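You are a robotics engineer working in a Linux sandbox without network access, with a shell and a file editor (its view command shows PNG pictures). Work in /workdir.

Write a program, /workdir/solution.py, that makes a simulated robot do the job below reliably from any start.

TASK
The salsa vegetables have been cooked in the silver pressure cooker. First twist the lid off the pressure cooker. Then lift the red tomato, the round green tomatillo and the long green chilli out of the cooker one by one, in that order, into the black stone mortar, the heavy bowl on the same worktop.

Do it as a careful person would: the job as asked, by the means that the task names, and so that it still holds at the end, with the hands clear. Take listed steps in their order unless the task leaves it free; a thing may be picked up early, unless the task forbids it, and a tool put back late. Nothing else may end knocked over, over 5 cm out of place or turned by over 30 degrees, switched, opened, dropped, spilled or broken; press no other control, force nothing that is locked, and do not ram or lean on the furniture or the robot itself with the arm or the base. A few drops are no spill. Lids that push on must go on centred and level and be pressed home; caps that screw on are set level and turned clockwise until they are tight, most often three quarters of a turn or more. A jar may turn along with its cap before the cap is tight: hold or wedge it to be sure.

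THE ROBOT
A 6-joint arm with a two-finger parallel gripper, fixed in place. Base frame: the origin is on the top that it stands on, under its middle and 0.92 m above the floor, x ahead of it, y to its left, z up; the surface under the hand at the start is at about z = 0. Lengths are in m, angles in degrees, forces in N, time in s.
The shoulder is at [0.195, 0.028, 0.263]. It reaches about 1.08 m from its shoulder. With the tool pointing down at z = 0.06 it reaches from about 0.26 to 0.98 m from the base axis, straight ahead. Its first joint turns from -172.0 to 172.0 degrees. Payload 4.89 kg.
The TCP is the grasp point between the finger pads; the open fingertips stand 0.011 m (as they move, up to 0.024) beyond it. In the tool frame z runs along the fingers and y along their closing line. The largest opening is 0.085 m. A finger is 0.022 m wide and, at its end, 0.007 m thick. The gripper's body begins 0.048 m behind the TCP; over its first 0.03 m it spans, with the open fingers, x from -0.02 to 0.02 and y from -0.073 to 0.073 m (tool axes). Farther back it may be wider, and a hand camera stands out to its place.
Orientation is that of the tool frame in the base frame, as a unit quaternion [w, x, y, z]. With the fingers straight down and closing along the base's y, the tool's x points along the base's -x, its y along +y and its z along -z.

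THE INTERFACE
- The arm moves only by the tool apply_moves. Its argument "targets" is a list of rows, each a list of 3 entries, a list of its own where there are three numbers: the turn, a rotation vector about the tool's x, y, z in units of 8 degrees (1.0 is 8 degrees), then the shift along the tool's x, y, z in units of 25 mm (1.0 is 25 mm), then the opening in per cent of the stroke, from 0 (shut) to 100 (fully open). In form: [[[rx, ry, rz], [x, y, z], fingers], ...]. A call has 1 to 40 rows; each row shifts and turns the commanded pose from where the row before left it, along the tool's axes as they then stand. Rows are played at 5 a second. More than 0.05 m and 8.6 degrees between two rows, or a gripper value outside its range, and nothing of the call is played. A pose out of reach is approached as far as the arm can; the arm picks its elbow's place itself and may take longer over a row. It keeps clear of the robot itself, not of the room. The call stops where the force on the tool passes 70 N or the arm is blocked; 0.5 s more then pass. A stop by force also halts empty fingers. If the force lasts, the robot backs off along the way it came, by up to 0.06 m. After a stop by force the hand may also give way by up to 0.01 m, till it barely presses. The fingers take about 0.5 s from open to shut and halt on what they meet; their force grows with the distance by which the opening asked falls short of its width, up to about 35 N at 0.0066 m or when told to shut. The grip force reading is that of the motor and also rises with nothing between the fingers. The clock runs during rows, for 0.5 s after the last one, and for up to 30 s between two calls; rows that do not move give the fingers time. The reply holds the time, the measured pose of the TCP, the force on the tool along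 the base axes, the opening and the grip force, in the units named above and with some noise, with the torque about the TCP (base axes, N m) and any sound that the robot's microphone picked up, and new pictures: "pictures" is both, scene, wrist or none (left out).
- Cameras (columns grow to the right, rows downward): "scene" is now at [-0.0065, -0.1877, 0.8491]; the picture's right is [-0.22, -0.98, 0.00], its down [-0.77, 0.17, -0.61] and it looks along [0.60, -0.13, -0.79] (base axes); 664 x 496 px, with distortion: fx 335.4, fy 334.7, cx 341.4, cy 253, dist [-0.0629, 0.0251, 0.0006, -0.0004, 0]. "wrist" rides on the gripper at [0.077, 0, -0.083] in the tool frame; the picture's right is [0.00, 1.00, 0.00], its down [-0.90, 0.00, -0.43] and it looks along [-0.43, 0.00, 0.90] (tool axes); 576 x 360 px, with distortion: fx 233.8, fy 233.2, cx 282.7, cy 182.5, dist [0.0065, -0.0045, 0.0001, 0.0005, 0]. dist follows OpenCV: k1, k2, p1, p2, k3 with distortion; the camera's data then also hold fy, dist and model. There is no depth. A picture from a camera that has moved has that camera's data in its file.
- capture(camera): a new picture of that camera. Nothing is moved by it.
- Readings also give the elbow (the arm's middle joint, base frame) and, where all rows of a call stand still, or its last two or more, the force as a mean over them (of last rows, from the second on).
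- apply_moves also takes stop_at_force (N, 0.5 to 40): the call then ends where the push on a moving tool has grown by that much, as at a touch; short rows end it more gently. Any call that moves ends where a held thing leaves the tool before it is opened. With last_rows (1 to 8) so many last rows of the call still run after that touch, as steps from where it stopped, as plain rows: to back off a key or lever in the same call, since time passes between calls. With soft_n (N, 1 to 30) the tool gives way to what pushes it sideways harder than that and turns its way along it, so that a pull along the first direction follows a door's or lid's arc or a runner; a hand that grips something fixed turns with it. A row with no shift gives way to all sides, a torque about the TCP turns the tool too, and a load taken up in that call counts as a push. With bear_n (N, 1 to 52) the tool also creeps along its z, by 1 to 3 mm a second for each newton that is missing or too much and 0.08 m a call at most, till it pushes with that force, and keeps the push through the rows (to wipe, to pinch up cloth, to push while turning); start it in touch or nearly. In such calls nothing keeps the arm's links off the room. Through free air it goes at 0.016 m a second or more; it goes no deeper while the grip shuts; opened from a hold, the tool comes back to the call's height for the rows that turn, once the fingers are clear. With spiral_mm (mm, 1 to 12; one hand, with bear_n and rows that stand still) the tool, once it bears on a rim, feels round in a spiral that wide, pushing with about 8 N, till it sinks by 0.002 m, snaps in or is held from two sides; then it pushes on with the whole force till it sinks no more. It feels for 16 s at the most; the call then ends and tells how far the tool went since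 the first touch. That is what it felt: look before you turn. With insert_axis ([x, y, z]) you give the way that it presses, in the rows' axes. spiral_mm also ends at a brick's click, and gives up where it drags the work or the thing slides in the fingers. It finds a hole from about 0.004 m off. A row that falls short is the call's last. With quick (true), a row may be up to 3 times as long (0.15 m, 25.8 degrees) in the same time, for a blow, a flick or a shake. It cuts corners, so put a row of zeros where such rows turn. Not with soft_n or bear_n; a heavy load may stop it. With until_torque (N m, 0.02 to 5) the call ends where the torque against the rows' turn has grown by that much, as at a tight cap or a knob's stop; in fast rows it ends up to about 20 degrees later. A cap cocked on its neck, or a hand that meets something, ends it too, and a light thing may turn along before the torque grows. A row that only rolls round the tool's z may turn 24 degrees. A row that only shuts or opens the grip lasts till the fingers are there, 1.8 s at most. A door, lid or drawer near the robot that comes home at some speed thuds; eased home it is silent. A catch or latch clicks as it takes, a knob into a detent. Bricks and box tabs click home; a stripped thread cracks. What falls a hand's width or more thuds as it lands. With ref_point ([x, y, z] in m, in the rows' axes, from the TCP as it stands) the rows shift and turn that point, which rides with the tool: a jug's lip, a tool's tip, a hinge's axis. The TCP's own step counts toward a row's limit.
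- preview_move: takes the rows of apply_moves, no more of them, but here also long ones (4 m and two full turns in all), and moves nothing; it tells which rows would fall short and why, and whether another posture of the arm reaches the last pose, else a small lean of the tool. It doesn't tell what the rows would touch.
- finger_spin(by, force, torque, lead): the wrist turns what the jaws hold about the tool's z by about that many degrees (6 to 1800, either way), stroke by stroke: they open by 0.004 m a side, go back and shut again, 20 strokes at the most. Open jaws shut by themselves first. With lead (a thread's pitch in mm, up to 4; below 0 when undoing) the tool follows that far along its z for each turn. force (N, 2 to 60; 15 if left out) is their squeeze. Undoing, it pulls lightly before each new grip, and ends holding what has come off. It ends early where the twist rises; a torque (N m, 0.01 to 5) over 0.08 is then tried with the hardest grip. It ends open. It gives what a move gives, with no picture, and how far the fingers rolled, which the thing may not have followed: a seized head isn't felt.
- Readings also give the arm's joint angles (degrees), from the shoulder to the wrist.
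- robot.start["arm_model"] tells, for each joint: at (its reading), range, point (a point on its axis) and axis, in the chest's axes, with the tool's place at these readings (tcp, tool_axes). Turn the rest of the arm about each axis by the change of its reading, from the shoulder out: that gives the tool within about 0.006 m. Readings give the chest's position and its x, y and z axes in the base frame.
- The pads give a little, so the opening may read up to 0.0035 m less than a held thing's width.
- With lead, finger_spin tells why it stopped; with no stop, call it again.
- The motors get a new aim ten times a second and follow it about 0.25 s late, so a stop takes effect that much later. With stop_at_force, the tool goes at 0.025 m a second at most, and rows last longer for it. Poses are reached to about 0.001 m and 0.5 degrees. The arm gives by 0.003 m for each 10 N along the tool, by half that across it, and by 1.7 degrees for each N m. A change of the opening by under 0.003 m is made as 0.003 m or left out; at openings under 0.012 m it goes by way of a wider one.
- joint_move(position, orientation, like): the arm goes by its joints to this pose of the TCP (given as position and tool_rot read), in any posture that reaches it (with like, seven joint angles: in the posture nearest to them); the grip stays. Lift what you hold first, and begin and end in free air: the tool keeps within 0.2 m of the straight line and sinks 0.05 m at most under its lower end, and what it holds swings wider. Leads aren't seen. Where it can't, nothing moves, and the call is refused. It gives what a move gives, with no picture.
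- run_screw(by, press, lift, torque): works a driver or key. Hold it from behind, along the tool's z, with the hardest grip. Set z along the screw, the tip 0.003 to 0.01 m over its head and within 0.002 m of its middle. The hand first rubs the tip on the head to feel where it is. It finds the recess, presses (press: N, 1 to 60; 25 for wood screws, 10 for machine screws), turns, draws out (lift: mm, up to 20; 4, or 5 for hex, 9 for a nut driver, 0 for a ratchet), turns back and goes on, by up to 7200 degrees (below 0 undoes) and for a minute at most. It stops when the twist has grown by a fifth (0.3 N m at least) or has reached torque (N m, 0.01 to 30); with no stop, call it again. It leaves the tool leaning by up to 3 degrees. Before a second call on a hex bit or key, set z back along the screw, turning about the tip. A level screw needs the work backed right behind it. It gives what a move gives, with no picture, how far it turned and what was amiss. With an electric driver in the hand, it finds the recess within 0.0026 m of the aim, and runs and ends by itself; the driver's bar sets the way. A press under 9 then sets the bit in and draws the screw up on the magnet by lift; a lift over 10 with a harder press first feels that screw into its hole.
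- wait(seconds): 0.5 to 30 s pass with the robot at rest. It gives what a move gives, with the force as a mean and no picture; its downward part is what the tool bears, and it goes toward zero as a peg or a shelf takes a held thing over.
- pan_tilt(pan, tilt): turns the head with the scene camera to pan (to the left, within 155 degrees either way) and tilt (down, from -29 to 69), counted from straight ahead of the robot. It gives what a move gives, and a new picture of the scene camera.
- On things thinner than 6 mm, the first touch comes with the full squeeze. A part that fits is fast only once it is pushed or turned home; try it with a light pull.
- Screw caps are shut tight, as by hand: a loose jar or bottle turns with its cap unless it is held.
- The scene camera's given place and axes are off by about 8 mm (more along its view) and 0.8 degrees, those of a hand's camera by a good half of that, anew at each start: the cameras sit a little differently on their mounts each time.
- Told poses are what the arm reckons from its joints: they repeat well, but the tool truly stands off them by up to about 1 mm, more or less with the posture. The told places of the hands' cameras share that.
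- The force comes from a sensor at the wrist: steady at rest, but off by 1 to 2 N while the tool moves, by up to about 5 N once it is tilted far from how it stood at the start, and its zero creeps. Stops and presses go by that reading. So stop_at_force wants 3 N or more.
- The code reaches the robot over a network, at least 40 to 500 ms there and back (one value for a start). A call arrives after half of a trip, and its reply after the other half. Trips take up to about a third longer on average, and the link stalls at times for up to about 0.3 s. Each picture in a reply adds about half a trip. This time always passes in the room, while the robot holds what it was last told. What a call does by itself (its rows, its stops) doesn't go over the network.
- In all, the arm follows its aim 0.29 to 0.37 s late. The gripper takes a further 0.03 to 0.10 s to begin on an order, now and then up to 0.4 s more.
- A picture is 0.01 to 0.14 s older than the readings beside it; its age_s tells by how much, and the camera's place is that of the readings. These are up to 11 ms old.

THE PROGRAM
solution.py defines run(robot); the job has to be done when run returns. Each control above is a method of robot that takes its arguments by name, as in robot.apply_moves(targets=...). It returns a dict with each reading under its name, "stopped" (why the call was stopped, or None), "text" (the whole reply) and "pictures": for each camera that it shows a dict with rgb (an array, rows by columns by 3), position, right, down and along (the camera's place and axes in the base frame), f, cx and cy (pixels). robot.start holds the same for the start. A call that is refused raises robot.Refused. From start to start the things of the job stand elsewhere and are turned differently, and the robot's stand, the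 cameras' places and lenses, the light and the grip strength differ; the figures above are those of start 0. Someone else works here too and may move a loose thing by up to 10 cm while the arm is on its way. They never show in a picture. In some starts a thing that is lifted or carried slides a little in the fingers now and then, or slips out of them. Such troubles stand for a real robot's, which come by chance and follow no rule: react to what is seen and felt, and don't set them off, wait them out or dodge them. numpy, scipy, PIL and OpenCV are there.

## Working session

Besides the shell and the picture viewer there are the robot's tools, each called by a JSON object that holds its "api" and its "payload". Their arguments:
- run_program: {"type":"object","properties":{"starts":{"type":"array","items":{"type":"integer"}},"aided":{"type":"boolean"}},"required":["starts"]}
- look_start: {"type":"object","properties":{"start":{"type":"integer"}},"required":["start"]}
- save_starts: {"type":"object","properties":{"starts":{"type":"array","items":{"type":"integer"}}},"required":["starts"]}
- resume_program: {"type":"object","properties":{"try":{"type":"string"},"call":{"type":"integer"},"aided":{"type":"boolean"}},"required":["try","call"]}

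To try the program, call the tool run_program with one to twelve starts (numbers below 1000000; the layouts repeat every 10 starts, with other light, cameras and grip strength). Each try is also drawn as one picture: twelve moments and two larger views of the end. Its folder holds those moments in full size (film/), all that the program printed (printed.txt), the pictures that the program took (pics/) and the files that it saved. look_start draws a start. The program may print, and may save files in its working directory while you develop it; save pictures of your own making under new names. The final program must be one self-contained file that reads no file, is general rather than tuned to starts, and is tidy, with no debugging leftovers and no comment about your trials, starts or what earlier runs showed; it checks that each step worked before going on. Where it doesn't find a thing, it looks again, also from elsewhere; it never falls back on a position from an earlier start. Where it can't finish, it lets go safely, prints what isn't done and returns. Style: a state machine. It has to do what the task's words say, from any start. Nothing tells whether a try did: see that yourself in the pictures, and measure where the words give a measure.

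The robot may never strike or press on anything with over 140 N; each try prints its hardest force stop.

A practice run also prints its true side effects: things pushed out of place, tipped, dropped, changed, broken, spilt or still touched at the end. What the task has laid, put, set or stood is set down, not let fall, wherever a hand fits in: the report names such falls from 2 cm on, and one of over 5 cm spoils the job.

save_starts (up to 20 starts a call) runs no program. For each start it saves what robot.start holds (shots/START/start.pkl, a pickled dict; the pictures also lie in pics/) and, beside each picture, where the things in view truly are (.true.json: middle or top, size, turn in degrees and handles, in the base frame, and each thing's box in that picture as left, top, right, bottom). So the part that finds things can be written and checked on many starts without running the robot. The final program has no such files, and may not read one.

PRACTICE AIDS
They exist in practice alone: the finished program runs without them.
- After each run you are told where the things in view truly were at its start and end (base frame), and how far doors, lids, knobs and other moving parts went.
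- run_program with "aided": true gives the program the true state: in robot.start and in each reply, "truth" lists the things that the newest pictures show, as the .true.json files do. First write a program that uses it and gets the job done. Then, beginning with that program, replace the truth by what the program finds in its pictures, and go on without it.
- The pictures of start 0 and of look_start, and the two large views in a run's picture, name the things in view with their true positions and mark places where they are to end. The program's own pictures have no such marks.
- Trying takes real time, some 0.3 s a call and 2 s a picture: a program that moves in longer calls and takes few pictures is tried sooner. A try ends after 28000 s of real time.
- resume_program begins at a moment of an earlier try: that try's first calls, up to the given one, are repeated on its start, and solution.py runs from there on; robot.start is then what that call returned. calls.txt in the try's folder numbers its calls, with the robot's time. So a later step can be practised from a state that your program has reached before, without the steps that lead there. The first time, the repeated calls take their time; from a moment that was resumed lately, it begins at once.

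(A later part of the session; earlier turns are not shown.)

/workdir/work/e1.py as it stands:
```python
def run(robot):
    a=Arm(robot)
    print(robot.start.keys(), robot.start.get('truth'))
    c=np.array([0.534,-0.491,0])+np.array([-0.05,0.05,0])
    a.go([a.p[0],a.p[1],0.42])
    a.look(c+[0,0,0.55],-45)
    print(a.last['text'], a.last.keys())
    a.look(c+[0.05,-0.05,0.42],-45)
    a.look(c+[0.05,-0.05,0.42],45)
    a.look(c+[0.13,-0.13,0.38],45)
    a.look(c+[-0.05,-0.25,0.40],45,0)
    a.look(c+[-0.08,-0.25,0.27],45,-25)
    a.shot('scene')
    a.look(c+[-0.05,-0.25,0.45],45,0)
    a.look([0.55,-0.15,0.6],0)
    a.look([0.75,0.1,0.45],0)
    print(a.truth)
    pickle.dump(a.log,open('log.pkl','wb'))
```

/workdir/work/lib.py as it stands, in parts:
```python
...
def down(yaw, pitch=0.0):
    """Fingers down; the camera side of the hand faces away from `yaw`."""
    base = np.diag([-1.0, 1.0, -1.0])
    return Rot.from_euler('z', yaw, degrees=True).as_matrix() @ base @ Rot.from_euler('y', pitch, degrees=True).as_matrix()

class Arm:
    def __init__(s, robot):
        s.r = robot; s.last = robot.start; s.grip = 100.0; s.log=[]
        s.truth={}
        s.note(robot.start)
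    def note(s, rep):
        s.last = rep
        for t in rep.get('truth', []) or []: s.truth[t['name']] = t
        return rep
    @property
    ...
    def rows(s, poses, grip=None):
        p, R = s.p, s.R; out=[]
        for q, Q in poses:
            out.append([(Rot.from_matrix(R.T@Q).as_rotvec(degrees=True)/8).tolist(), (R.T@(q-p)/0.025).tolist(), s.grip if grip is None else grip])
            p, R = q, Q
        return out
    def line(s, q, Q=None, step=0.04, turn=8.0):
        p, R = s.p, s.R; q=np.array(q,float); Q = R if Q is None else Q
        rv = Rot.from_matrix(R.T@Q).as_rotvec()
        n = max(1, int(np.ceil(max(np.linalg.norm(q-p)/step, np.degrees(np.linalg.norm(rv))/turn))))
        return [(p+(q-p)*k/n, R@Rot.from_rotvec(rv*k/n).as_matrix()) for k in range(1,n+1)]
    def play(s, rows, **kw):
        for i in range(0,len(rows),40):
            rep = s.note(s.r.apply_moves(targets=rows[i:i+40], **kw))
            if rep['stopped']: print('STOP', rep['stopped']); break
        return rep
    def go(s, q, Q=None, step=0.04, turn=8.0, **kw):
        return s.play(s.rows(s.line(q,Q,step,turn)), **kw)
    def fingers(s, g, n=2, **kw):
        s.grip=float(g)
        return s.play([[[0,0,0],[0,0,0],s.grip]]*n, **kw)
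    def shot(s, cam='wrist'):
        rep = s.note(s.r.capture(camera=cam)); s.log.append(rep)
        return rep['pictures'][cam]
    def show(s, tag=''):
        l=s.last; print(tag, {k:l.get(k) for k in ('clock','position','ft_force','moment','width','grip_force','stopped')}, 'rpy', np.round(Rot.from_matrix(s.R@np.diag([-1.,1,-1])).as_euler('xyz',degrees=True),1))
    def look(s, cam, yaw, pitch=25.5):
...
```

```bash
cd /workdir; python3 - <<'E'
s=open('work/lib.py').read()
s=s.replace("        s.last = rep\n","        if 'position' in rep: s.last = rep\n")
s=s.replace("s.log.append(rep)","s.log.append(dict(s.last, pictures=rep['pictures'], truth=rep.get('truth')))")
open('work/lib.py','w').write(s)
E
cat work/lib.py work/e1.py > solution.py
```

```text
(no output)
```

{"api": "run_program", "payload": {"starts": [0], "aided": true}}

```text
start 0: the program ran to its end; ended at 31 s after 20 calls; force stops 0; side effects: none; picture: runs/004_start0/film.png
truly, at the start (base frame, m): pressure cooker middle [0.534, -0.491, 0.075], turned 45.0 degrees; lava stone mortar middle [0.793, 0.122, 0.05], turned -45.0 degrees; pressure cooker lid middle [0.53, -0.488, 0.178], turned 45.0 degrees
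truly, at the end (base frame, m): pressure cooker middle [0.534, -0.491, 0.075], turned 45.0 degrees; lava stone mortar middle [0.793, 0.122, 0.05], turned -45.0 degrees; tortilla press lid middle [0.885, 0.009, 0.143], turned to 112.0 degrees (shut 0.0, open 112.0); stone pestle middle [0.629, 0.205, 0.052], turned 45.0 degrees; tongs middle [0.742, -0.056, 0.015], turned 135.0 degrees; serrano chilli middle [0.941, 0.191, 0.008], turned 61.0 degrees; serrano chilli middle [0.964, 0.167, 0.008], turned 53.0 degrees; tortilla press middle [0.979, -0.088, 0.025], turned 45.0 degrees; clay casserole middle [0.689, 0.392, 0.022], turned 135.0 degrees
truly, parts that move: flour cupboard drawer slides from 0 (shut) to 390 (open) mm: 0 at the start, 0 to 0 on the way, 0 at the end; tortilla press lid turns from 0 (shut) to 112 (open) degrees: 112 at the start, 112 to 112 on the way, 112 at the end
.4], 'moment': [0.12, -0.05, -0.15], 'width': 0.0851, 'grip_force': 0.1, 'stopped': None} rpy [ 0.  25.5  0.1]
{'pressure cooker': {'name': 'pressure cooker', 'centre': [0.534, -0.491, 0.075], 'size': [0.21, 0.35, 0.15], 'yaw': 45.0, 'tilt': 0, 'foot_top_z': [0.0, 0.15]}, 'lava stone mortar': {'name': 'lava stone mortar', 'centre': [0.793, 0.122, 0.05], 'size': [0.2, 0.2, 0.1], 'yaw': -45.0, 'tilt': 0, 'foot_top_z': [0.0, 0.1]}, 'pressure cooker lid': {'name': 'pressure cooker lid', 'centre': [0.53, -0.488, 0.178], 'size': [0.222, 0.361, 0.055], 'yaw': 45.0, 'tilt': 0, 'foot_top_z': [0.151, 0.206]}, 'paper towel roll': {'name': 'paper towel roll', 'centre': [0.91, -0.398, 0.143], 'size': [0.144, 0.137, 0.285], 'yaw': 45.0, 'tilt': 0, 'foot_top_z': [0.0, 0.285]}, 'steel bowl': {'name': 'steel bowl', 'centre': [0.937, -0.6, 0.027], 'size': [0.176, 0.176, 0.055], 'yaw': 45.0, 'tilt':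 0, 'foot_top_z': [0.0, 0.055]}, 'lid': {'name': 'lid', 'centre': [1.023, -0.483, 0.161], 'size': [0.096, 0.095, 0.022], 'yaw': 45.0, 'tilt': 0, 'foot_top_z': [0.15, 0.172]}, 'bean jar': {'name': 'bean jar', 'centre': [1.023, -0.483, 0.084], 'size': [0.1, 0.1, 0.168], 'yaw': 45.0, 'tilt': 0, 'foot_top_z': [0.0, 0.168]}, 'flour cupboard drawer': {'name': 'flour cupboard drawer', 'centre': [0.651, -0.579, -0.145], 'handles': [[0.5, -0.73, -0.126]], 'moves': 'slides', 'axis': [-0.71, -0.71, 0.0], 'now': 0.0, 'shut_open': [0.0, 0.39]}, 'tortilla press lid': {'name': 'tortilla press lid', 'centre': [0.885, 0.009, 0.143], 'handles': [[0.931, 0.085, 0.197]], 'moves': 'turns', 'axis': [-0.71, -0.71, 0.0], 'pivot': [0.914, -0.023, 0.041], 'now': 112.0, 'shut_open': [0.0, 112.0]}, 'stone pestle': {'name': 'stone pestle', 'centre': [0.629, 0.205, 0.052], 'size': [0.058, 0.058, 0.104], 'yaw': 45.0, 'tilt': 0, 'foot_top_z': [0.0, 0.104]}, 'tongs': {'name': 'tongs', 'centre': [0.742, -0.056, 0.015], 'size': [0.269, 0.045, 0.03], 'yaw': 135.0, 'tilt': 0, 'foot_top_z': [0.0, 0.03], 'handles': [[0.775, -0.068, 0.015]]}, 'serrano chilli': {'name': 'serrano chilli', 'centre': [0.964, 0.167, 0.008], 'size': [0.065, 0.017, 0.016], 'yaw': 53.0, 'tilt': 0, 'foot_top_z': [0.0, 0.016]}, 'tortilla press': {'name': 'tortilla press', 'centre': [0.979, -0.088, 0.025], 'size': [0.196, 0.288, 0.05], 'yaw': 45.0, 'tilt': 0, 'foot_top_z': [0.0, 0.05]}, 'clay casserole': {'name': 'clay casserole', 'centre': [0.689, 0.392, 0.022], 'size': [0.228, 0.181, 0.043], 'yaw': 135.0, 'tilt': 0, 'foot_top_z': [0.0, 0.044]}}
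```

```bash
cd /workdir; ls runs/004_start0 runs/004_start0/pics | head -60; cat runs/004_start0/calls.txt | cut -c1-200 | head; grep look runs/004_start0/printed.txt; cat > work/grid.py <<'E'
import sys, cv2, numpy as np
out, cols, sc = sys.argv[1], int(sys.argv[2]), float(sys.argv[3])
ims=[cv2.imread(f) for f in sys.argv[4:]]
h,w=ims[0].shape[:2]; h=int(h*sc); w=int(w*sc)
ims=[cv2.resize(i,(w,h),interpolation=cv2.INTER_CUBIC if sc>1 else cv2.INTER_AREA) for i in ims]
for i,f in zip(ims,sys.argv[4:]): cv2.putText(i,'/'.join(f.split('/')[-3:]).replace('pics/','')[:40],(3,12),0,0.4,(0,255,255),1)
while len(ims)%cols: ims.append(np.zeros_like(ims[0]))
cv2.imwrite(out,np.vstack([np.hstack(ims[i:i+cols]) for i in range(0,len(ims),cols)]))
E
python3 work/grid.py work/g.png 3 1.1 $(ls runs/004_start0/pics/*wrist.png | tail -8)
```

```text
runs/004_start0:
calls.txt
film
film.png
log.pkl
pics
printed.txt
solution.py

runs/004_start0/pics:
000_scene.json
000_scene.png
000_wrist.json
000_wrist.png
003_wrist.json
003_wrist.png
006_wrist.json
006_wrist.png
008_wrist.json
008_wrist.png
011_wrist.json
011_wrist.png
013_wrist.json
013_wrist.png
016_wrist.json
016_wrist.png
017_scene.json
017_scene.png
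019_wrist.json
019_wrist.png
022_wrist.json
022_wrist.png
024_wrist.json
024_wrist.png
1 1.2 s apply_moves
2 3.8 s apply_moves
3 4.3 s capture
4 6.3 s apply_moves
5 6.8 s capture
6 10.4 s apply_moves
7 10.9 s capture
8 13.0 s apply_moves
9 13.4 s capture
10 15.9 s apply_moves
look {'clock': 3.8, 'position': [0.5087, -0.4646, 0.4417], 'ft_force': [-0.2, -1.1, 0.5], 'moment': [0.12, -0.02, -0.11], 'width': 0.0851, 'grip_force': 0.0, 'stopped': None} rpy [  0.2  25.6 -45.1]
look {'clock': 6.3, 'position': [0.5577, -0.5148, 0.3113], 'ft_force': [-0.4, -0.5, 0.9], 'moment': [0.02, -0.08, -0.08], 'width': 0.0851, 'grip_force': 0.0, 'stopped': None} rpy [  0.2  25.7 -44.9]
look {'clock': 10.4, 'position': [0.5572, -0.4672, 0.3124], 'ft_force': [-1.2, -1.3, -0.5], 'moment': [0.07, -0.13, -0.08], 'width': 0.0851, 'grip_force': 0.1, 'stopped': None} rpy [-0.2 25.6 45.2]
look {'clock': 13.0, 'position': [0.6386, -0.5473, 0.2713], 'ft_force': [-0.1, -0.3, -0.5], 'moment': [-0.03, -0.01, -0.07], 'width': 0.0851, 'grip_force': 0.1, 'stopped': None} rpy [ 0.2 25.6 45. ]
look {'clock': 15.9, 'position': [0.4871, -0.6365, 0.3172], 'ft_force': [0.0, 0.2, -0.6], 'moment': [-0.03, 0.0, -0.01], 'width': 0.0851, 'grip_force': 0.0, 'stopped': None} rpy [-0.2  0.1 45. ]
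look {'clock': 18.5, 'position': [0.4788, -0.6167, 0.2283], 'ft_force': [0.4, 0.9, 0.2], 'moment': [-0.09, 0.08, 0.01], 'width': 0.0851, 'grip_force': 0.1, 'stopped': None} rpy [ -0.2 -25.   44.8]
look {'clock': 21.8, 'position': [0.4891, -0.6372, 0.3672], 'ft_force': [0.2, 0.6, -0.1], 'moment': [-0.08, 0.02, -0.02], 'width': 0.0851, 'grip_force': 0.1, 'stopped': None} rpy [ 0.1  0.1 45. ]
look {'clock': 26.3, 'position': [0.5832, -0.1491, 0.4915], 'ft_force': [-0.8, -1.2, -0.3], 'moment': [0.12, -0.08, -0.15], 'width': 0.0851, 'grip_force': 0.0, 'stopped': None} rpy [ 0.  25.4  0.1]
look {'clock': 30.0, 'position': [0.7831, 0.0991, 0.3409], 'ft_force': [-0.2, -1.2, 0.4], 'moment': [0.12, -0.05, -0.15], 'width': 0.0851, 'grip_force': 0.1, 'stopped': None} rpy [ 0.  25.5  0.1]
```

View /workdir/work/g.png

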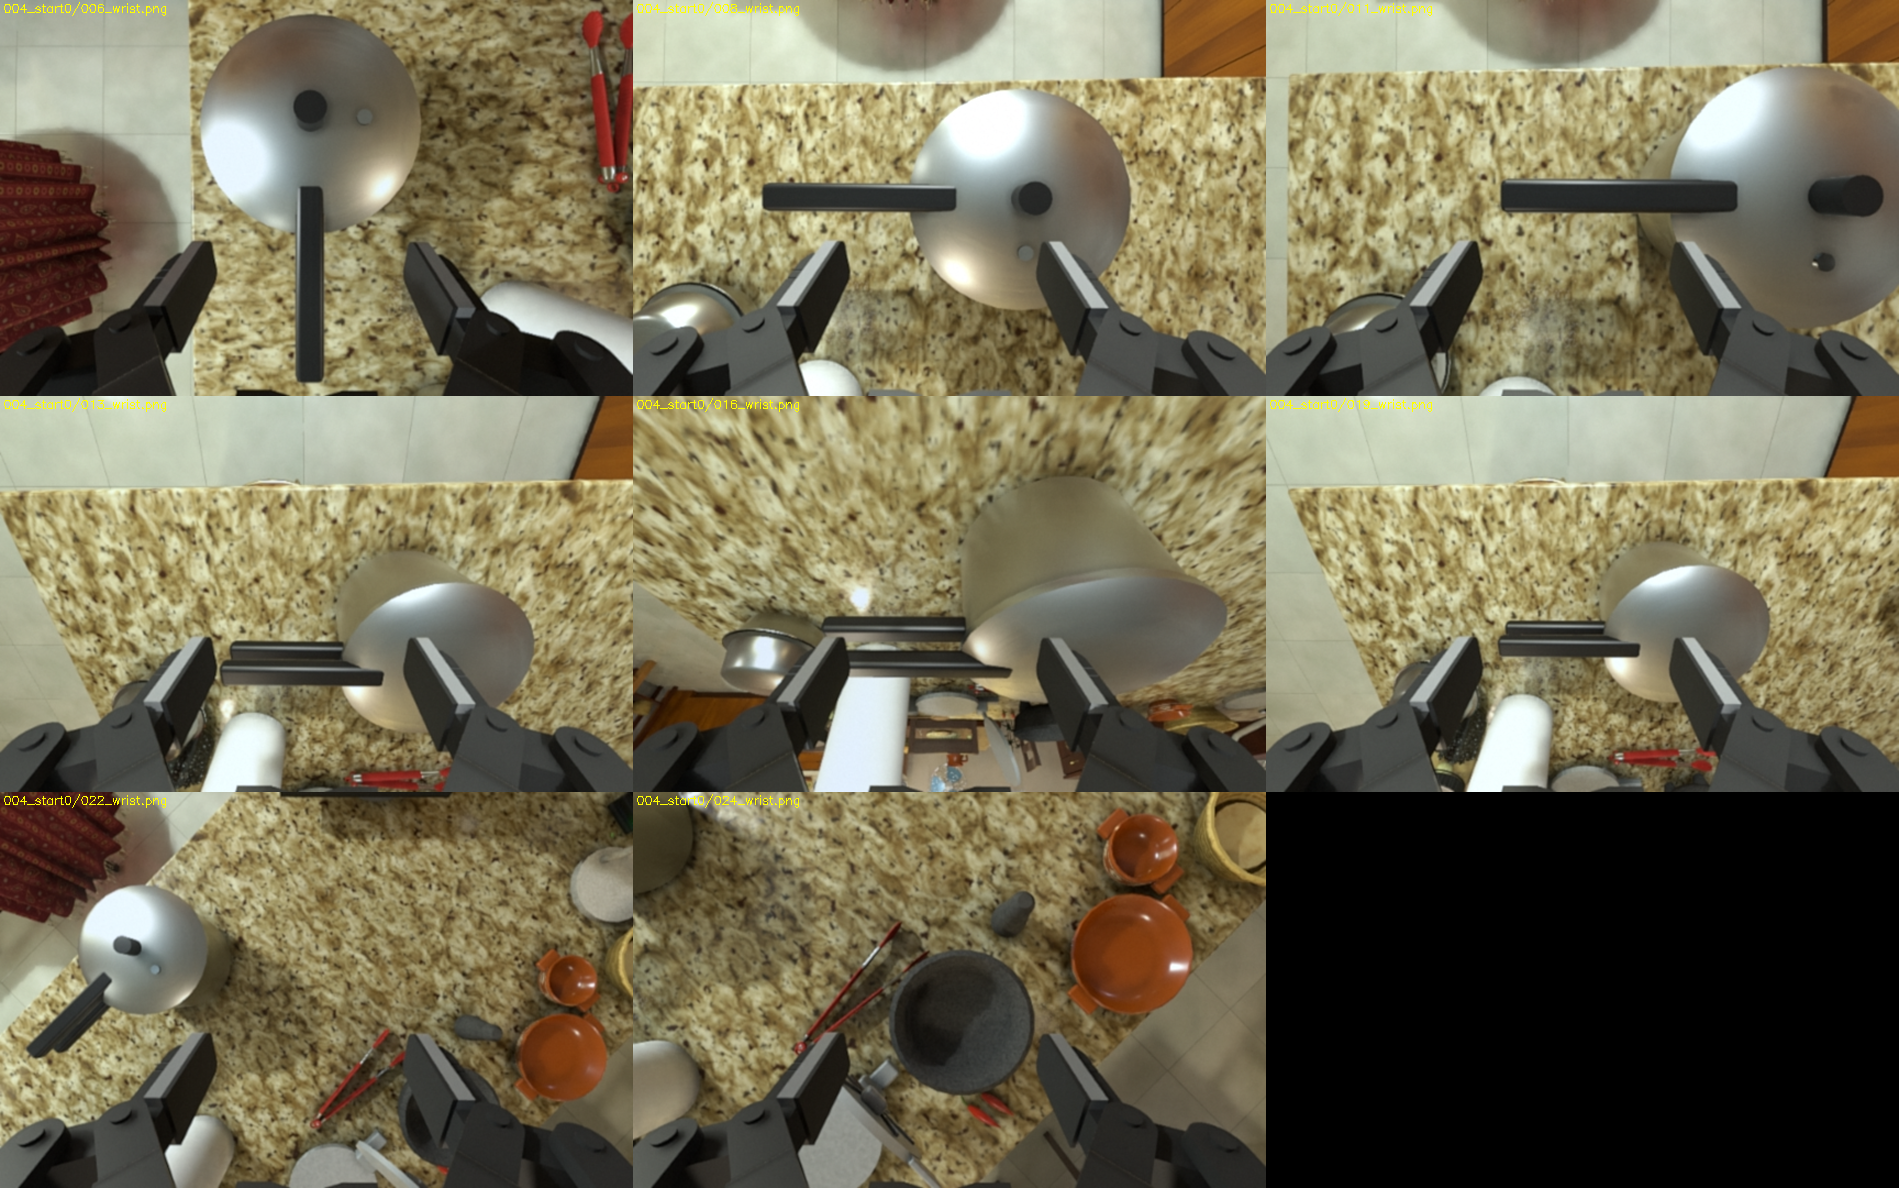

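```bash
cd /workdir; cat > work/cal.py <<'E'
import pickle, sys, numpy as np, cv2, time
from scipy.spatial.transform import Rotation as Rot
from scipy.optimize import least_squares
def rays(pic, uv):
    K=np.array([[pic['f'],0,pic['cx']],[0,pic['fy'],pic['cy']],[0,0,1]])
    n=cv2.undistortPoints(np.asarray(uv,float).reshape(-1,1,2),K,np.array(pic['dist'],float)).reshape(-1,2)
    return np.c_[n,np.ones(len(n))]
def pose(pic,x):
    R=np.array([pic['right'],pic['down'],pic['along']]).T
    return np.array(pic['position'])+R@x[:3], R@Rot.from_rotvec(x[3:6]).as_matrix()
def hit(pic,x,r,z):
    p,R=pose(pic,x); d=r@R.T
    return p+d*((z-p[2])/d[:,2])[:,None]
def proj(pic,x,P):
    p,R=pose(pic,x); q=(np.atleast_2d(P)-p)@R
    K=np.array([[pic['f'],0,pic['cx']],[0,pic['fy'],pic['cy']],[0,0,1]])
    return cv2.projectPoints(q.reshape(-1,1,3),np.zeros(3),np.zeros(3),K,np.array(pic['dist'],float))[0].reshape(-1,2)
def calib(pics, verbose=True):
    sift=cv2.SIFT_create(2500,contrastThreshold=0.02, enable_precise_upscale=True)
    F=[]
    for p in pics:
        k,d=sift.detectAndCompute(cv2.cvtColor(p['rgb'],cv2.COLOR_RGB2GRAY),None)
        r=rays(p,[q.pt for q in k]); F.append((r,d))
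    M=[]; x0=np.zeros(7)
    for i in range(len(pics)):
        for j in range(i):
            m=cv2.BFMatcher().knnMatch(F[i][1],F[j][1],k=2)
            m=np.array([(a.queryIdx,a.trainIdx) for a,b in m if a.distance<0.8*b.distance]).reshape(-1,2)
            if len(m)<15: continue
            a,b=F[i][0][m[:,0]],F[j][0][m[:,1]]
            ok=np.linalg.norm(hit(pics[i],x0,a,0)-hit(pics[j],x0,b,0),axis=1)<0.04
            if ok.sum()<15: continue
            a,b=a[ok],b[ok]
            H,inl=cv2.findHomography(a[:,:2],b[:,:2],cv2.RANSAC,1.0/234)
            inl=inl.ravel()>0
            if inl.sum()>=15: M.append((i,j,a[inl],b[inl]))
    if verbose: print([(i,j,len(a)) for i,j,a,b in M])
    def res(x):
        out=[]
        for i,j,a,b in M:
            P=hit(pics[i],x,a,x[6]); p,R=pose(pics[j],x); q=(P-p)@R
            out.append(((q[:,:2]/q[:,2:]-b[:,:2])*234).ravel())
        return np.concatenate(out)
    s=least_squares(res,x0,loss='soft_l1',f_scale=0.4,x_scale=0.01)
    if verbose: print('mm',s.x[:3]*1e3,'deg',np.degrees(s.x[3:6]),'z',s.x[6]*1e3,'rms',np.sqrt(np.mean(s.fun**2)), 'sd',np.sqrt(np.diag(np.linalg.inv(s.jac.T@s.jac)))*0.3*1e3)
    return s.x
def tri(obs,x):
    A=np.zeros((3,3));b=np.zeros(3)
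    for pic,uv in obs:
        p,R=pose(pic,x); d=R@rays(pic,[uv])[0]; d/=np.linalg.norm(d); M=np.eye(3)-np.outer(d,d); A+=M;b+=M@p
    return np.linalg.solve(A,b)
if __name__=='__main__':
    np.set_printoptions(precision=3,suppress=True)
    log=pickle.load(open(sys.argv[1],'rb'))
    pics=[l['pictures']['wrist'] for l in log if 'wrist' in l['pictures']]
    t=time.time(); x=calib(pics); print(time.time()-t)
    calib(pics[:4]); calib([pics[i] for i in (0,2,4)]); calib(pics[4:])
    for l in log:
        if 'wrist' in l['pictures']:
            p=l['pictures']['wrist']; w,a,b,c=l['tool_rot']; R=Rot.from_quat([a,b,c,w]).as_matrix()
            print(R.T@(p['position']-np.array(l['position']))*1e3, R.T@p['along'], R.T@p['right'])
E
python3 work/cal.py runs/004_start0/log.pkl
```

```text
[(1, 0, 689), (2, 0, 667), (2, 1, 656), (3, 0, 301), (3, 1, 474), (3, 2, 800), (4, 0, 326), (4, 1, 254), (4, 2, 551), (4, 3, 538), (5, 0, 85), (5, 1, 143), (5, 2, 132), (5, 3, 205), (5, 4, 436), (6, 0, 418), (6, 1, 252), (6, 2, 570), (6, 3, 507), (6, 4, 1347), (6, 5, 328), (7, 0, 781), (7, 1, 346), (7, 2, 416), (7, 3, 162), (7, 4, 229), (7, 5, 30), (7, 6, 307), (8, 0, 527), (8, 1, 525), (8, 2, 195), (8, 3, 117), (8, 4, 44), (8, 6, 63), (8, 7, 539)]
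mm [2.062 3.852 3.472] deg [ 0.027 -0.391 -0.263] z 0.12151372638338044 rms 0.27005451207146924 sd [0.015 0.022 0.019 0.037 0.025 0.022 0.017]
2.044562339782715
[(1, 0, 689), (2, 0, 667), (2, 1, 656), (3, 0, 301), (3, 1, 474), (3, 2, 800)]
mm [ 1.146  4.43  63.467] deg [ 0.037 -0.322 -0.538] z -59.387739491805256 rms 0.19809476233404463 sd [0.043 0.063 4.97  0.094 0.077 0.244 4.929]
[(1, 0, 667), (2, 0, 326), (2, 1, 551)]
mm [2.894 4.341 2.808] deg [ 0.097 -0.435 -0.118] z 0.34748913197471154 rms 0.21872277784355923 sd [0.065 0.091 0.123 0.156 0.105 0.247 0.063]
[(1, 0, 436), (2, 0, 1347), (2, 1, 328), (3, 0, 229), (3, 1, 30), (3, 2, 307), (4, 0, 44), (4, 2, 63), (4, 3, 539)]
mm [2.657 4.385 2.942] deg [ 0.067 -0.428 -0.281] z 0.32450001233738013 rms 0.2315446511578479 sd [0.084 0.072 0.052 0.098 0.052 0.086 0.049]
[ 77.534  -1.791 -83.408] [-0.429  0.002  0.903] [ 0.     1.    -0.002]
[ 77.679  -0.73  -83.346] [-0.432  0.001  0.902] [-0.001  1.    -0.002]
[ 77.573   0.486 -83.239] [-0.428 -0.     0.904] [-0.002  1.    -0.001]
[ 78.363   0.891 -82.903] [-0.432 -0.003  0.902] [-0.001  1.     0.003]
[ 77.839  -0.06  -83.881] [-0.429  0.     0.903] [-0.001  1.    -0.001]
[ 77.799  -0.06  -84.098] [-0.431  0.     0.902] [-0.001  1.    -0.001]
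[ 77.942   0.325 -82.615] [-0.432  0.002  0.902] [ 0.     1.    -0.001]
[ 78.076  -1.184 -83.034] [-0.431  0.003  0.902] [-0.     1.    -0.004]
[ 78.223  -0.884 -83.204] [-0.431  0.001  0.902] [-0.     1.    -0.001]
```

```bash
cd /workdir; cat > work/ov.py <<'E'
import sys; sys.path.insert(0,'work')
from cal import *
log=pickle.load(open('runs/004_start0/log.pkl','rb'))
pics=[l['pictures']['wrist'] for l in log if 'wrist' in l['pictures']]
x=np.r_[np.array([2.062,3.852,3.472])/1e3,np.radians([0.027,-0.391,-0.263]),0]
c=np.array([0.481,-0.439,0]); d=np.array([1,-1,0])/2**.5; n=np.array([1,1,0])/2**.5; z=np.array([0,0,1])
S=3; out=[]
for i in (2,3,4,5):
    p=pics[i]; im=cv2.resize(p['rgb'],None,fx=S,fy=S,interpolation=cv2.INTER_CUBIC).copy()
    im=(255*(im/255.)**0.6).astype(np.uint8)
    def line(P,col):
        uv=(proj(p,x,P)+0.5)*S-0.5
        cv2.polylines(im,[np.round(uv*8).astype(np.int32)],False,col,1,cv2.LINE_AA,3)
    t=np.linspace(0,2*np.pi,100)
    def circ(r,h,col): line(c+r*np.outer(np.cos(t),d)+r*np.outer(np.sin(t),n)+h*z,col)
    circ(0.111,0.153,(255,0,0)); circ(0.1,0,(0,255,0)); circ(0.014,0.206,(0,255,255))
    for h in (0.178,0.162,0.135,0.12):
        line([c+a*d+b*n+h*z for a,b in ((0.075,-.012),(.25,-.012),(.25,.012),(.075,.012),(.075,-.012))],(255,255,0))
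    out.append(im[60*S:300*S,100*S:560*S])
cv2.imwrite('work/g.png',np.vstack([out[1],out[3]])[:,:,::-1]);
E
python3 work/ov.py
```

```text
(no output)
```

View /workdir/work/g.png

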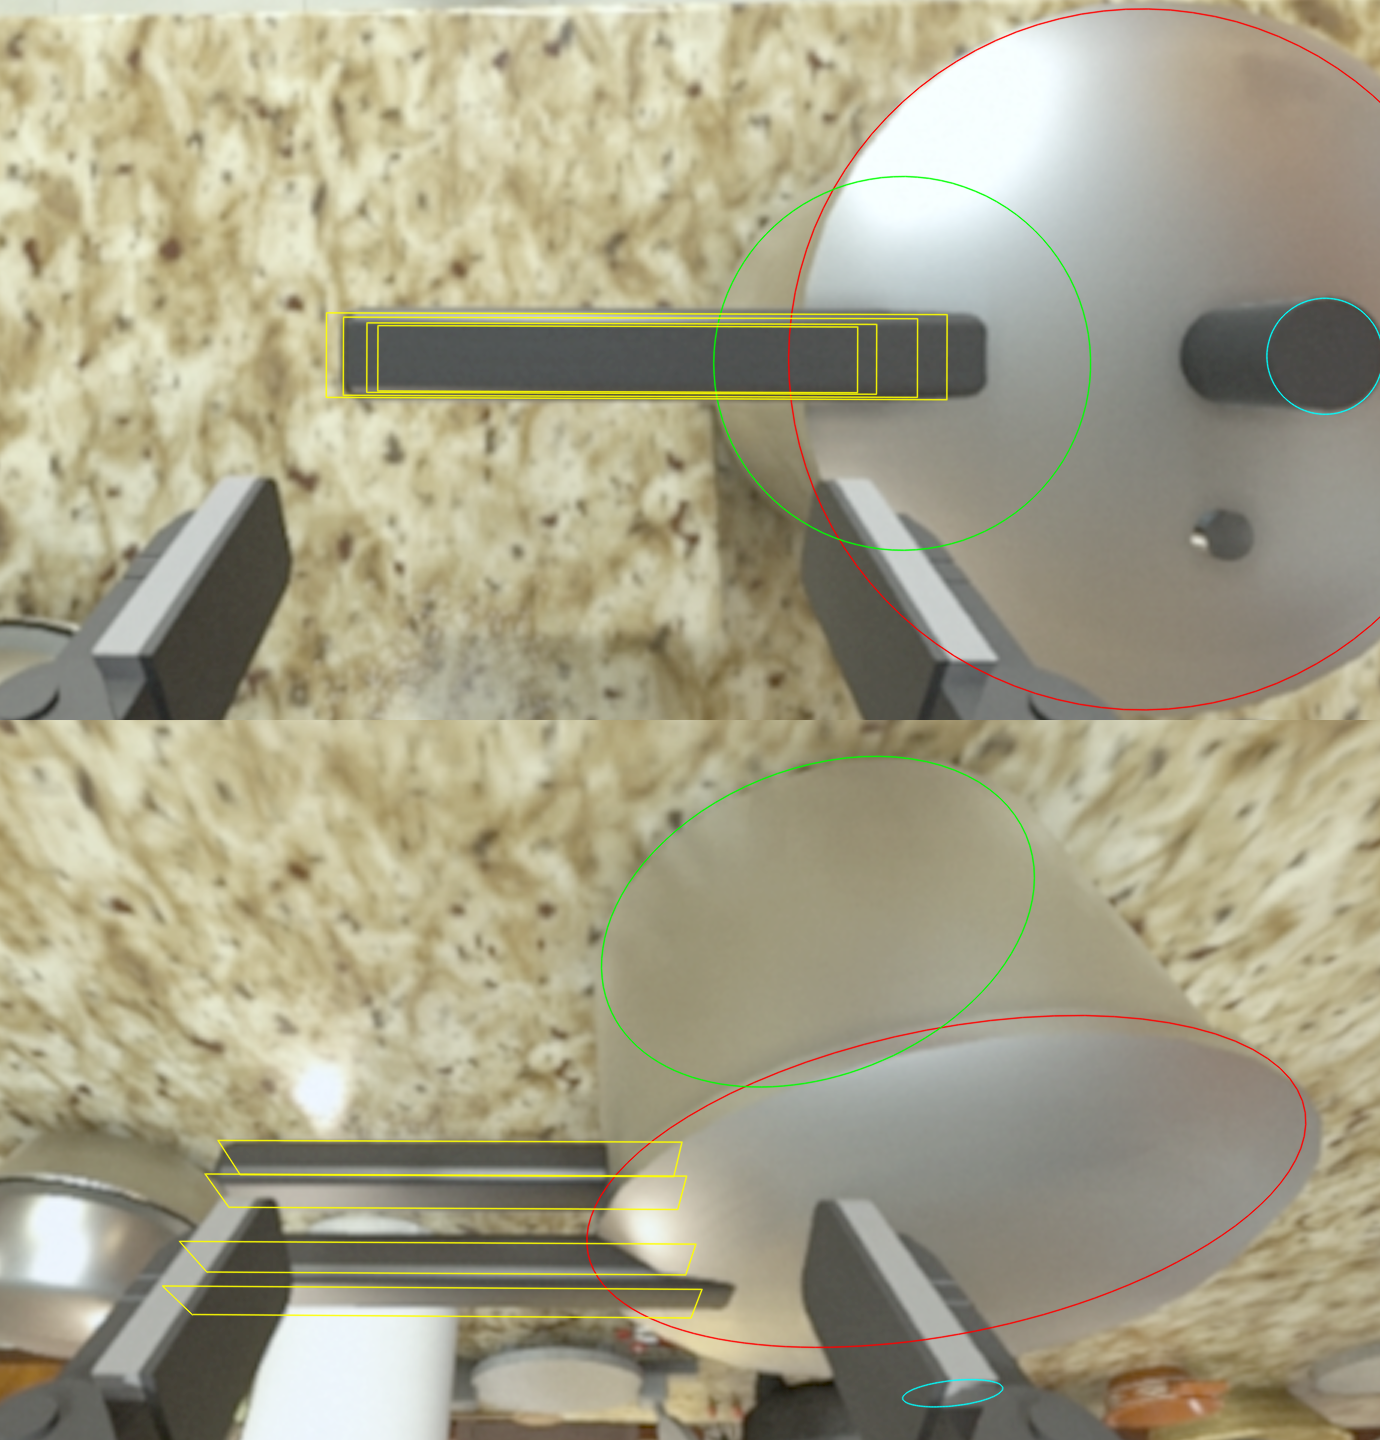

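```bash
cd /workdir; cat > work/e2.py <<'E'
def run(robot):
    a=Arm(robot)
    c=np.array([0.481,-0.439,0]); r=0.128; z=0.168
    def at(ang,z=z): return c+[r*np.cos(np.radians(ang)),r*np.sin(np.radians(ang)),z], down(ang)
    a.go([a.p[0],a.p[1],0.40])
    a.grip=60.
    a.go(*at(-45,0.26)); a.show(); print(a.last['joint angles'])
    a.go(*at(-45),step=0.02); a.show()
    a.fingers(0,4); a.show()
    a.shot()
    for k in range(1,16):
        a.go(*at(-45+3*k),turn=1.5,stop_at_force=20); a.show(3*k)
        if a.last['stopped']: break
        if k%3==0:
            a.shot(); print([(t['name'],t['centre'],t['yaw']) for t in a.truth.values() if 'cooker' in t['name']])
    a.shot(); print([(t['name'],t['centre'],t['yaw']) for t in a.truth.values() if 'cooker' in t['name']])
E
cat work/lib.py work/e2.py > solution.py
```

```text
(no output)
```

{"api": "run_program", "payload": {"starts": [0], "aided": true}}

```text
start 0: the program ran to its end; ended at 37 s after 26 calls; force stops 0; side effects: pressure cooker was pushed out of place; pressure cooker/cap is still touched; picture: runs/005_start0/film.png
truly, at the start (base frame, m): pressure cooker middle [0.534, -0.491, 0.075], turned 45.0 degrees; lava stone mortar middle [0.793, 0.122, 0.05], turned -45.0 degrees; pressure cooker lid middle [0.53, -0.488, 0.178], turned 45.0 degrees
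truly, at the end (base frame, m): pressure cooker middle [0.556, -0.439, 0.075], turned 90.0 degrees; pressure cooker lid middle [0.551, -0.439, 0.178], turned 90.0 degrees; paper towel roll middle [0.91, -0.398, 0.143], turned 45.0 degrees; steel bowl middle [0.937, -0.6, 0.082], turned 45.0 degrees; steel bowl middle [0.937, -0.6, 0.027], turned 45.0 degrees; lid middle [1.023, -0.483, 0.161], turned 45.0 degrees; tongs middle [0.742, -0.056, 0.015], turned 135.0 degrees
truly, parts that move: flour cupboard drawer slides from 0 (shut) to 390 (open) mm: 0 at the start, 0 to 0 on the way, 0 at the end
lock': 19.3, 'position': [0.5949, -0.4986, 0.1687], 'ft_force': [-1.4, -7.0, 9.0], 'moment': [0.01, -0.05, -0.17], 'width': 0.028, 'grip_force': 35.0, 'stopped': None} rpy [  0.    0.  -27.1]
[('pressure cooker', [0.534, -0.492, 0.075], 45.0), ('pressure cooker lid', [0.543, -0.472, 0.178], 63.0)]
21 {'clock': 21.7, 'position': [0.5981, -0.4912, 0.1687], 'ft_force': [1.2, -7.6, 11.6], 'moment': [0.23, -0.03, -0.24], 'width': 0.0276, 'grip_force': 34.7, 'stopped': None} rpy [  0.   -0.1 -24. ]
24 {'clock': 23.3, 'position': [0.6004, -0.4844, 0.1685], 'ft_force': [-0.4, -7.9, 9.7], 'moment': [0.15, -0.3, -0.17], 'width': 0.0276, 'grip_force': 34.6, 'stopped': None} rpy [ -0.1  -0.  -21. ]
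27 {'clock': 24.8, 'position': [0.6032, -0.4789, 0.1683], 'ft_force': [0.9, -6.9, 10.5], 'moment': [0.15, -0.15, -0.36], 'width': 0.0276, 'grip_force': 35.1, 'stopped': None} rpy [ -0.1   0.1 -18.1]
[('pressure cooker', [0.534, -0.492, 0.075], 45.0), ('pressure cooker lid', [0.548, -0.461, 0.178], 72.0)]
30 {'clock': 27.1, 'position': [0.6047, -0.4721, 0.1682], 'ft_force': [2.0, -6.1, 13.9], 'moment': [0.14, 0.04, -0.32], 'width': 0.0276, 'grip_force': 34.8, 'stopped': None} rpy [  0.   -0.1 -15.1]
33 {'clock': 28.8, 'position': [0.6061, -0.4654, 0.1684], 'ft_force': [0.5, -7.1, 11.7], 'moment': [-0.23, -0.5, -0.28], 'width': 0.0276, 'grip_force': 35.0, 'stopped': None} rpy [ -0.1  -0.1 -12. ]
36 {'clock': 30.4, 'position': [0.6073, -0.4589, 0.1679], 'ft_force': [2.1, -8.1, 11.7], 'moment': [-0.03, -0.16, -0.18], 'width': 0.0276, 'grip_force': 34.9, 'stopped': None} rpy [ 0.   0.  -8.8]
[('pressure cooker', [0.534, -0.492, 0.075], 45.0), ('pressure cooker lid', [0.55, -0.45, 0.178], 81.0)]
39 {'clock': 32.7, 'position': [0.6082, -0.4522, 0.168], 'ft_force': [0.3, -6.2, 12.5], 'moment': [0.31, 0.09, -0.14], 'width': 0.0276, 'grip_force': 34.8, 'stopped': None} rpy [-0.   0.1 -6. ]
42 {'clock': 34.2, 'position': [0.6094, -0.4457, 0.168], 'ft_force': [1.6, -7.1, 9.8], 'moment': [-0.09, -0.08, -0.15], 'width': 0.0276, 'grip_force': 35.2, 'stopped': None} rpy [ 0.  -0.1 -2.7]
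45 {'clock': 35.6, 'position': [0.6092, -0.4387, 0.1679], 'ft_force': [4.0, -7.2, 9.3], 'moment': [-0.24, -0.16, -0.06], 'width': 0.0276, 'grip_force': 34.7, 'stopped': None} rpy [ 0.1 -0.2 -0. ]
[('pressure cooker', [0.534, -0.492, 0.075], 45.0), ('pressure cooker lid', [0.551, -0.439, 0.178], 90.0)]
[('pressure cooker', [0.534, -0.492, 0.075], 45.0), ('pressure cooker lid', [0.551, -0.439, 0.178], 90.0)]
```

```bash
cd /workdir; cat $(ls -d runs/* | tail -1)/printed.txt | sed "s/'//g"
```

```text
 {clock: 3.7, position: [0.5726, -0.5297, 0.2597], ft_force: [-0.5, 0.2, 0.1], moment: [-0.03, -0.07, -0.01], width: 0.0511, grip_force: 0.0, stopped: None} rpy [  0.1   0.1 -45. ]
[-56.4, 35.7, 0.0, 69.9, 105.4, 90.0, -11.5]
 {clock: 5.8, position: [0.5702, -0.5297, 0.1684], ft_force: [-0.5, 0.0, 0.2], moment: [0.01, -0.07, 0.0], width: 0.0511, grip_force: 0.1, stopped: None} rpy [  0.2   0.1 -44.9]
 {clock: 8.0, position: [0.5706, -0.5293, 0.1688], ft_force: [1.6, 1.2, 2.9], moment: [0.51, 0.18, -0.11], width: 0.0276, grip_force: 34.4, stopped: None} rpy [ -0.1  -0.1 -45. ]
3 {clock: 10.4, position: [0.5751, -0.5262, 0.1688], ft_force: [-3.1, -2.9, 2.3], moment: [0.17, -0.2, -0.25], width: 0.0276, grip_force: 34.9, stopped: None} rpy [ -0.   -0.3 -42.5]
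6 {clock: 12.1, position: [0.581, -0.5202, 0.1689], ft_force: [-1.4, -4.5, 2.7], moment: [-0.11, -0.36, -0.26], width: 0.0276, grip_force: 34.5, stopped: None} rpy [ -0.1  -0.  -39.3]
9 {clock: 13.8, position: [0.5846, -0.5143, 0.1686], ft_force: [0.5, -4.7, 4.9], moment: [-0.13, -0.06, -0.44], width: 0.028, grip_force: 35.2, stopped: None} rpy [  0.   -0.1 -36.1]
[(pressure cooker, [0.534, -0.492, 0.075], 45.0), (pressure cooker lid, [0.538, -0.48, 0.178], 53.0)]
12 {clock: 16.2, position: [0.5884, -0.5091, 0.1688], ft_force: [-1.8, -4.6, 7.3], moment: [-0.07, 0.04, -0.51], width: 0.028, grip_force: 34.6, stopped: None} rpy [ -0.1   0.2 -33. ]
15 {clock: 17.9, position: [0.5917, -0.5029, 0.1687], ft_force: [-1.0, -3.9, 6.3], moment: [-0.49, -0.31, -0.44], width: 0.028, grip_force: 34.4, stopped: None} rpy [  0.   -0.1 -29.7]
18 {clock: 19.3, position: [0.5949, -0.4986, 0.1687], ft_force: [-1.4, -7.0, 9.0], moment: [0.01, -0.05, -0.17], width: 0.028, grip_force: 35.0, stopped: None} rpy [  0.    0.  -27.1]
[(pressure cooker, [0.534, -0.492, 0.075], 45.0), (pressure cooker lid, [0.543, -0.472, 0.178], 63.0)]
21 {clock: 21.7, position: [0.5981, -0.4912, 0.1687], ft_force: [1.2, -7.6, 11.6], moment: [0.23, -0.03, -0.24], width: 0.0276, grip_force: 34.7, stopped: None} rpy [  0.   -0.1 -24. ]
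24 {clock: 23.3, position: [0.6004, -0.4844, 0.1685], ft_force: [-0.4, -7.9, 9.7], moment: [0.15, -0.3, -0.17], width: 0.0276, grip_force: 34.6, stopped: None} rpy [ -0.1  -0.  -21. ]
27 {clock: 24.8, position: [0.6032, -0.4789, 0.1683], ft_force: [0.9, -6.9, 10.5], moment: [0.15, -0.15, -0.36], width: 0.0276, grip_force: 35.1, stopped: None} rpy [ -0.1   0.1 -18.1]
[(pressure cooker, [0.534, -0.492, 0.075], 45.0), (pressure cooker lid, [0.548, -0.461, 0.178], 72.0)]
30 {clock: 27.1, position: [0.6047, -0.4721, 0.1682], ft_force: [2.0, -6.1, 13.9], moment: [0.14, 0.04, -0.32], width: 0.0276, grip_force: 34.8, stopped: None} rpy [  0.   -0.1 -15.1]
33 {clock: 28.8, position: [0.6061, -0.4654, 0.1684], ft_force: [0.5, -7.1, 11.7], moment: [-0.23, -0.5, -0.28], width: 0.0276, grip_force: 35.0, stopped: None} rpy [ -0.1  -0.1 -12. ]
36 {clock: 30.4, position: [0.6073, -0.4589, 0.1679], ft_force: [2.1, -8.1, 11.7], moment: [-0.03, -0.16, -0.18], width: 0.0276, grip_force: 34.9, stopped: None} rpy [ 0.   0.  -8.8]
[(pressure cooker, [0.534, -0.492, 0.075], 45.0), (pressure cooker lid, [0.55, -0.45, 0.178], 81.0)]
39 {clock: 32.7, position: [0.6082, -0.4522, 0.168], ft_force: [0.3, -6.2, 12.5], moment: [0.31, 0.09, -0.14], width: 0.0276, grip_force: 34.8, stopped: None} rpy [-0.   0.1 -6. ]
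42 {clock: 34.2, position: [0.6094, -0.4457, 0.168], ft_force: [1.6, -7.1, 9.8], moment: [-0.09, -0.08, -0.15], width: 0.0276, grip_force: 35.2, stopped: None} rpy [ 0.  -0.1 -2.7]
45 {clock: 35.6, position: [0.6092, -0.4387, 0.1679], ft_force: [4.0, -7.2, 9.3], moment: [-0.24, -0.16, -0.06], width: 0.0276, grip_force: 34.7, stopped: None} rpy [ 0.1 -0.2 -0. ]
[(pressure cooker, [0.534, -0.492, 0.075], 45.0), (pressure cooker lid, [0.551, -0.439, 0.178], 90.0)]
[(pressure cooker, [0.534, -0.492, 0.075], 45.0), (pressure cooker lid, [0.551, -0.439, 0.178], 90.0)]
```

```bash
cd /workdir; python3 - <<'E'
s=open('work/lib.py').read()
s=s.replace("""        s.note(robot.start)
""","""        s.note(robot.start); s.cp, s.cR = s.p, s.R
""")
s=s.replace("p, R = s.p, s.R; out=[]","p, R = s.cp, s.cR; out=[]")
s=s.replace("p, R = s.p, s.R; q=np","p, R = s.cp, s.cR; q=np")
s=s.replace("""            if rep['stopped']: print('STOP', rep['stopped']); break
""","""            for r,t,_ in rows[i:i+40]:
                s.cp = s.cp + s.cR@np.array(t)*0.025; s.cR = s.cR@Rot.from_rotvec(np.array(r)*8.,degrees=True).as_matrix()
            if rep['stopped'] or 'bear_n' in kw or 'soft_n' in kw: s.cp, s.cR = s.p, s.R
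            if rep['stopped']: print('STOP', rep['stopped']); break
""")
s=s.replace("for t in rep.get('truth', []) or []: s.truth[t['name']] = t","for t in rep.get('truth', []) or []: s.truth[t['name']] = t\n        s.seen = rep.get('truth')")
s=s.replace("""l=s.last; print(tag, {k:l.get(k) for k in ('clock','position','ft_force','moment','width','grip_force','stopped')}, 'rpy',""","""l=s.last; print(tag, *[l.get(k) for k in ('clock','position','ft_force','moment','width','grip_force')], 'rpy',""")
s+='''    def tr(s, cam='scene', keys=('cooker','tomat','jalap')):
        s.shot(cam); print('   T', [(t['name'],t['centre'],t.get('yaw'),t.get('tilt')) for t in s.seen if any(k in t['name'] for k in keys)])
'''
open('work/lib.py','w').write(s)
E
cat > work/e2.py <<'E'
def run(robot):
    a=Arm(robot)
    t=a.truth['pressure cooker lid']['centre']
    c=np.array([t[0]-0.049,t[1]+0.049,0]); r=0.128; z=0.168
    def at(ang,z=z): return c+[r*np.cos(np.radians(ang)),r*np.sin(np.radians(ang)),z], down(ang)
    a.go([a.p[0],a.p[1],0.40])
    a.grip=60.
    a.go(*at(-45,0.26))
    a.go(*at(-45),step=0.02); a.show()
    a.fingers(0,4); a.show()
    a.tr()
    for k in range(1,6):
        a.go(*at(-45-3*k),turn=1.5,stop_at_force=20); a.show(-3*k)
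    a.tr()
    a.go(*at(-45),turn=1.5); a.show()
    a.tr()
    for dz in (0.003,0.006,0.009):
        a.go(*at(-45,z-dz),step=0.001); a.show('press')
    for k in range(1,6):
        a.go(*at(-45+3*k,z-dz),turn=1.5); a.show(3*k)
    a.tr()
E
cat work/lib.py work/e2.py > solution.py
```

```text
(no output)
```

{"api": "run_program", "payload": {"starts": [4], "aided": true}}

```text
start 4: the program ran to its end; ended at 31 s after 22 calls; force stops 0; side effects: pressure cooker/cap is still touched; picture: runs/006_start4/film.png
truly, at the start (base frame, m): pressure cooker middle [0.569, -0.456, 0.075], turned 45.0 degrees; lava stone mortar middle [0.828, 0.152, 0.05], turned 47.0 degrees; pressure cooker lid middle [0.565, -0.452, 0.178], turned 45.0 degrees
truly, at the end (base frame, m): pressure cooker middle [0.581, -0.444, 0.075], turned 60.0 degrees; lava stone mortar middle [0.828, 0.152, 0.05], turned 47.0 degrees; pressure cooker lid middle [0.577, -0.441, 0.178], turned 60.0 degrees; paper towel roll middle [0.945, -0.363, 0.143], turned 45.0 degrees; steel bowl middle [0.972, -0.565, 0.082], turned 45.0 degrees; steel bowl middle [0.972, -0.565, 0.027], turned 45.0 degrees; lid middle [1.059, -0.448, 0.161], turned 45.0 degrees; bean jar middle [1.059, -0.448, 0.084], turned 45.0 degrees
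 5.4 [0.6066, -0.4934, 0.1684] [0.0, -0.2, -0.2] [0.07, 0.01, 0.03] 0.0512 0.0 rpy [  0.1   0.1 -45. ]
 7.3 [0.6067, -0.4934, 0.1686] [1.3, -1.4, -0.3] [0.26, 0.35, 0.02] 0.0275 40.6 rpy [  0.1   0.  -45. ]
   T [('pressure cooker', [0.569, -0.456, 0.075], 45.0, 0), ('pressure cooker lid', [0.565, -0.452, 0.178], 45.0, 0)]
-3 9.3 [0.6019, -0.498, 0.1685] [4.2, 0.1, 1.4] [0.53, 0.51, 0.25] 0.0275 40.8 rpy [  0.    0.  -47.5]
-6 10.8 [0.597, -0.5021, 0.1686] [2.4, 1.0, 0.3] [0.14, 0.16, 0.43] 0.0275 40.8 rpy [  0.    0.  -50.1]
-9 12.1 [0.5913, -0.5064, 0.1683] [0.5, 1.6, 1.2] [-0.08, -0.03, 0.44] 0.0275 40.8 rpy [  0.    0.  -53.3]
-12 13.4 [0.586, -0.5103, 0.1685] [2.8, -0.2, 1.8] [0.34, 0.69, 0.34] 0.0275 40.8 rpy [  0.    0.  -56.2]
-15 14.7 [0.5799, -0.5138, 0.1683] [1.1, -0.4, -0.6] [-0.46, -0.69, 0.4] 0.028 40.8 rpy [  0.1  -0.1 -59.3]
   T [('pressure cooker', [0.553, -0.469, 0.075], 31.0, 0), ('pressure cooker lid', [0.55, -0.464, 0.178], 31.0, 0)]
 18.0 [0.6056, -0.4944, 0.1685] [-1.1, -3.1, -0.4] [0.08, 0.01, -0.35] 0.0275 40.2 rpy [  0.    0.3 -45.5]
   T [('pressure cooker', [0.569, -0.456, 0.075], 44.0, 0), ('pressure cooker lid', [0.565, -0.453, 0.178], 44.0, 0)]
press 20.1 [0.6059, -0.4942, 0.1684] [-2.7, -0.4, 4.4] [0.1, -0.33, -0.25] 0.0275 40.4 rpy [  0.    0.3 -45.4]
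press 21.8 [0.606, -0.4943, 0.1684] [-3.7, 0.9, 11.8] [0.33, 0.07, -0.3] 0.0275 41.0 rpy [  0.    0.3 -45.4]
press 23.5 [0.606, -0.4943, 0.1684] [-4.4, 2.3, 15.7] [0.31, 0.07, -0.25] 0.0275 40.9 rpy [  0.    0.3 -45.3]
3 25.1 [0.6103, -0.4925, 0.1684] [-3.8, -9.2, 15.2] [0.23, 0.01, -0.22] 0.0275 40.5 rpy [ -0.1  -0.  -42.5]
6 26.6 [0.6147, -0.4874, 0.1684] [-2.0, -8.3, 13.6] [0.01, 0.0, -0.25] 0.0275 40.9 rpy [ -0.1  -0.5 -39.6]
9 27.9 [0.619, -0.4821, 0.1684] [0.3, -9.5, 14.5] [0.35, 0.21, -0.27] 0.0275 41.1 rpy [ -0.1  -0.5 -36.5]
12 29.2 [0.623, -0.4771, 0.1681] [-3.0, -8.8, 12.3] [-0.15, -0.56, 0.06] 0.0275 40.4 rpy [ -0.1  -0.6 -33.4]
15 30.6 [0.6268, -0.471, 0.1681] [-0.5, -9.4, 10.9] [-0.25, -0.59, -0.03] 0.0275 40.4 rpy [ -0.1  -0.4 -30.4]
   T [('pressure cooker', [0.581, -0.444, 0.075], 60.0, 0), ('pressure cooker lid', [0.577, -0.441, 0.178], 60.0, 0)]
```

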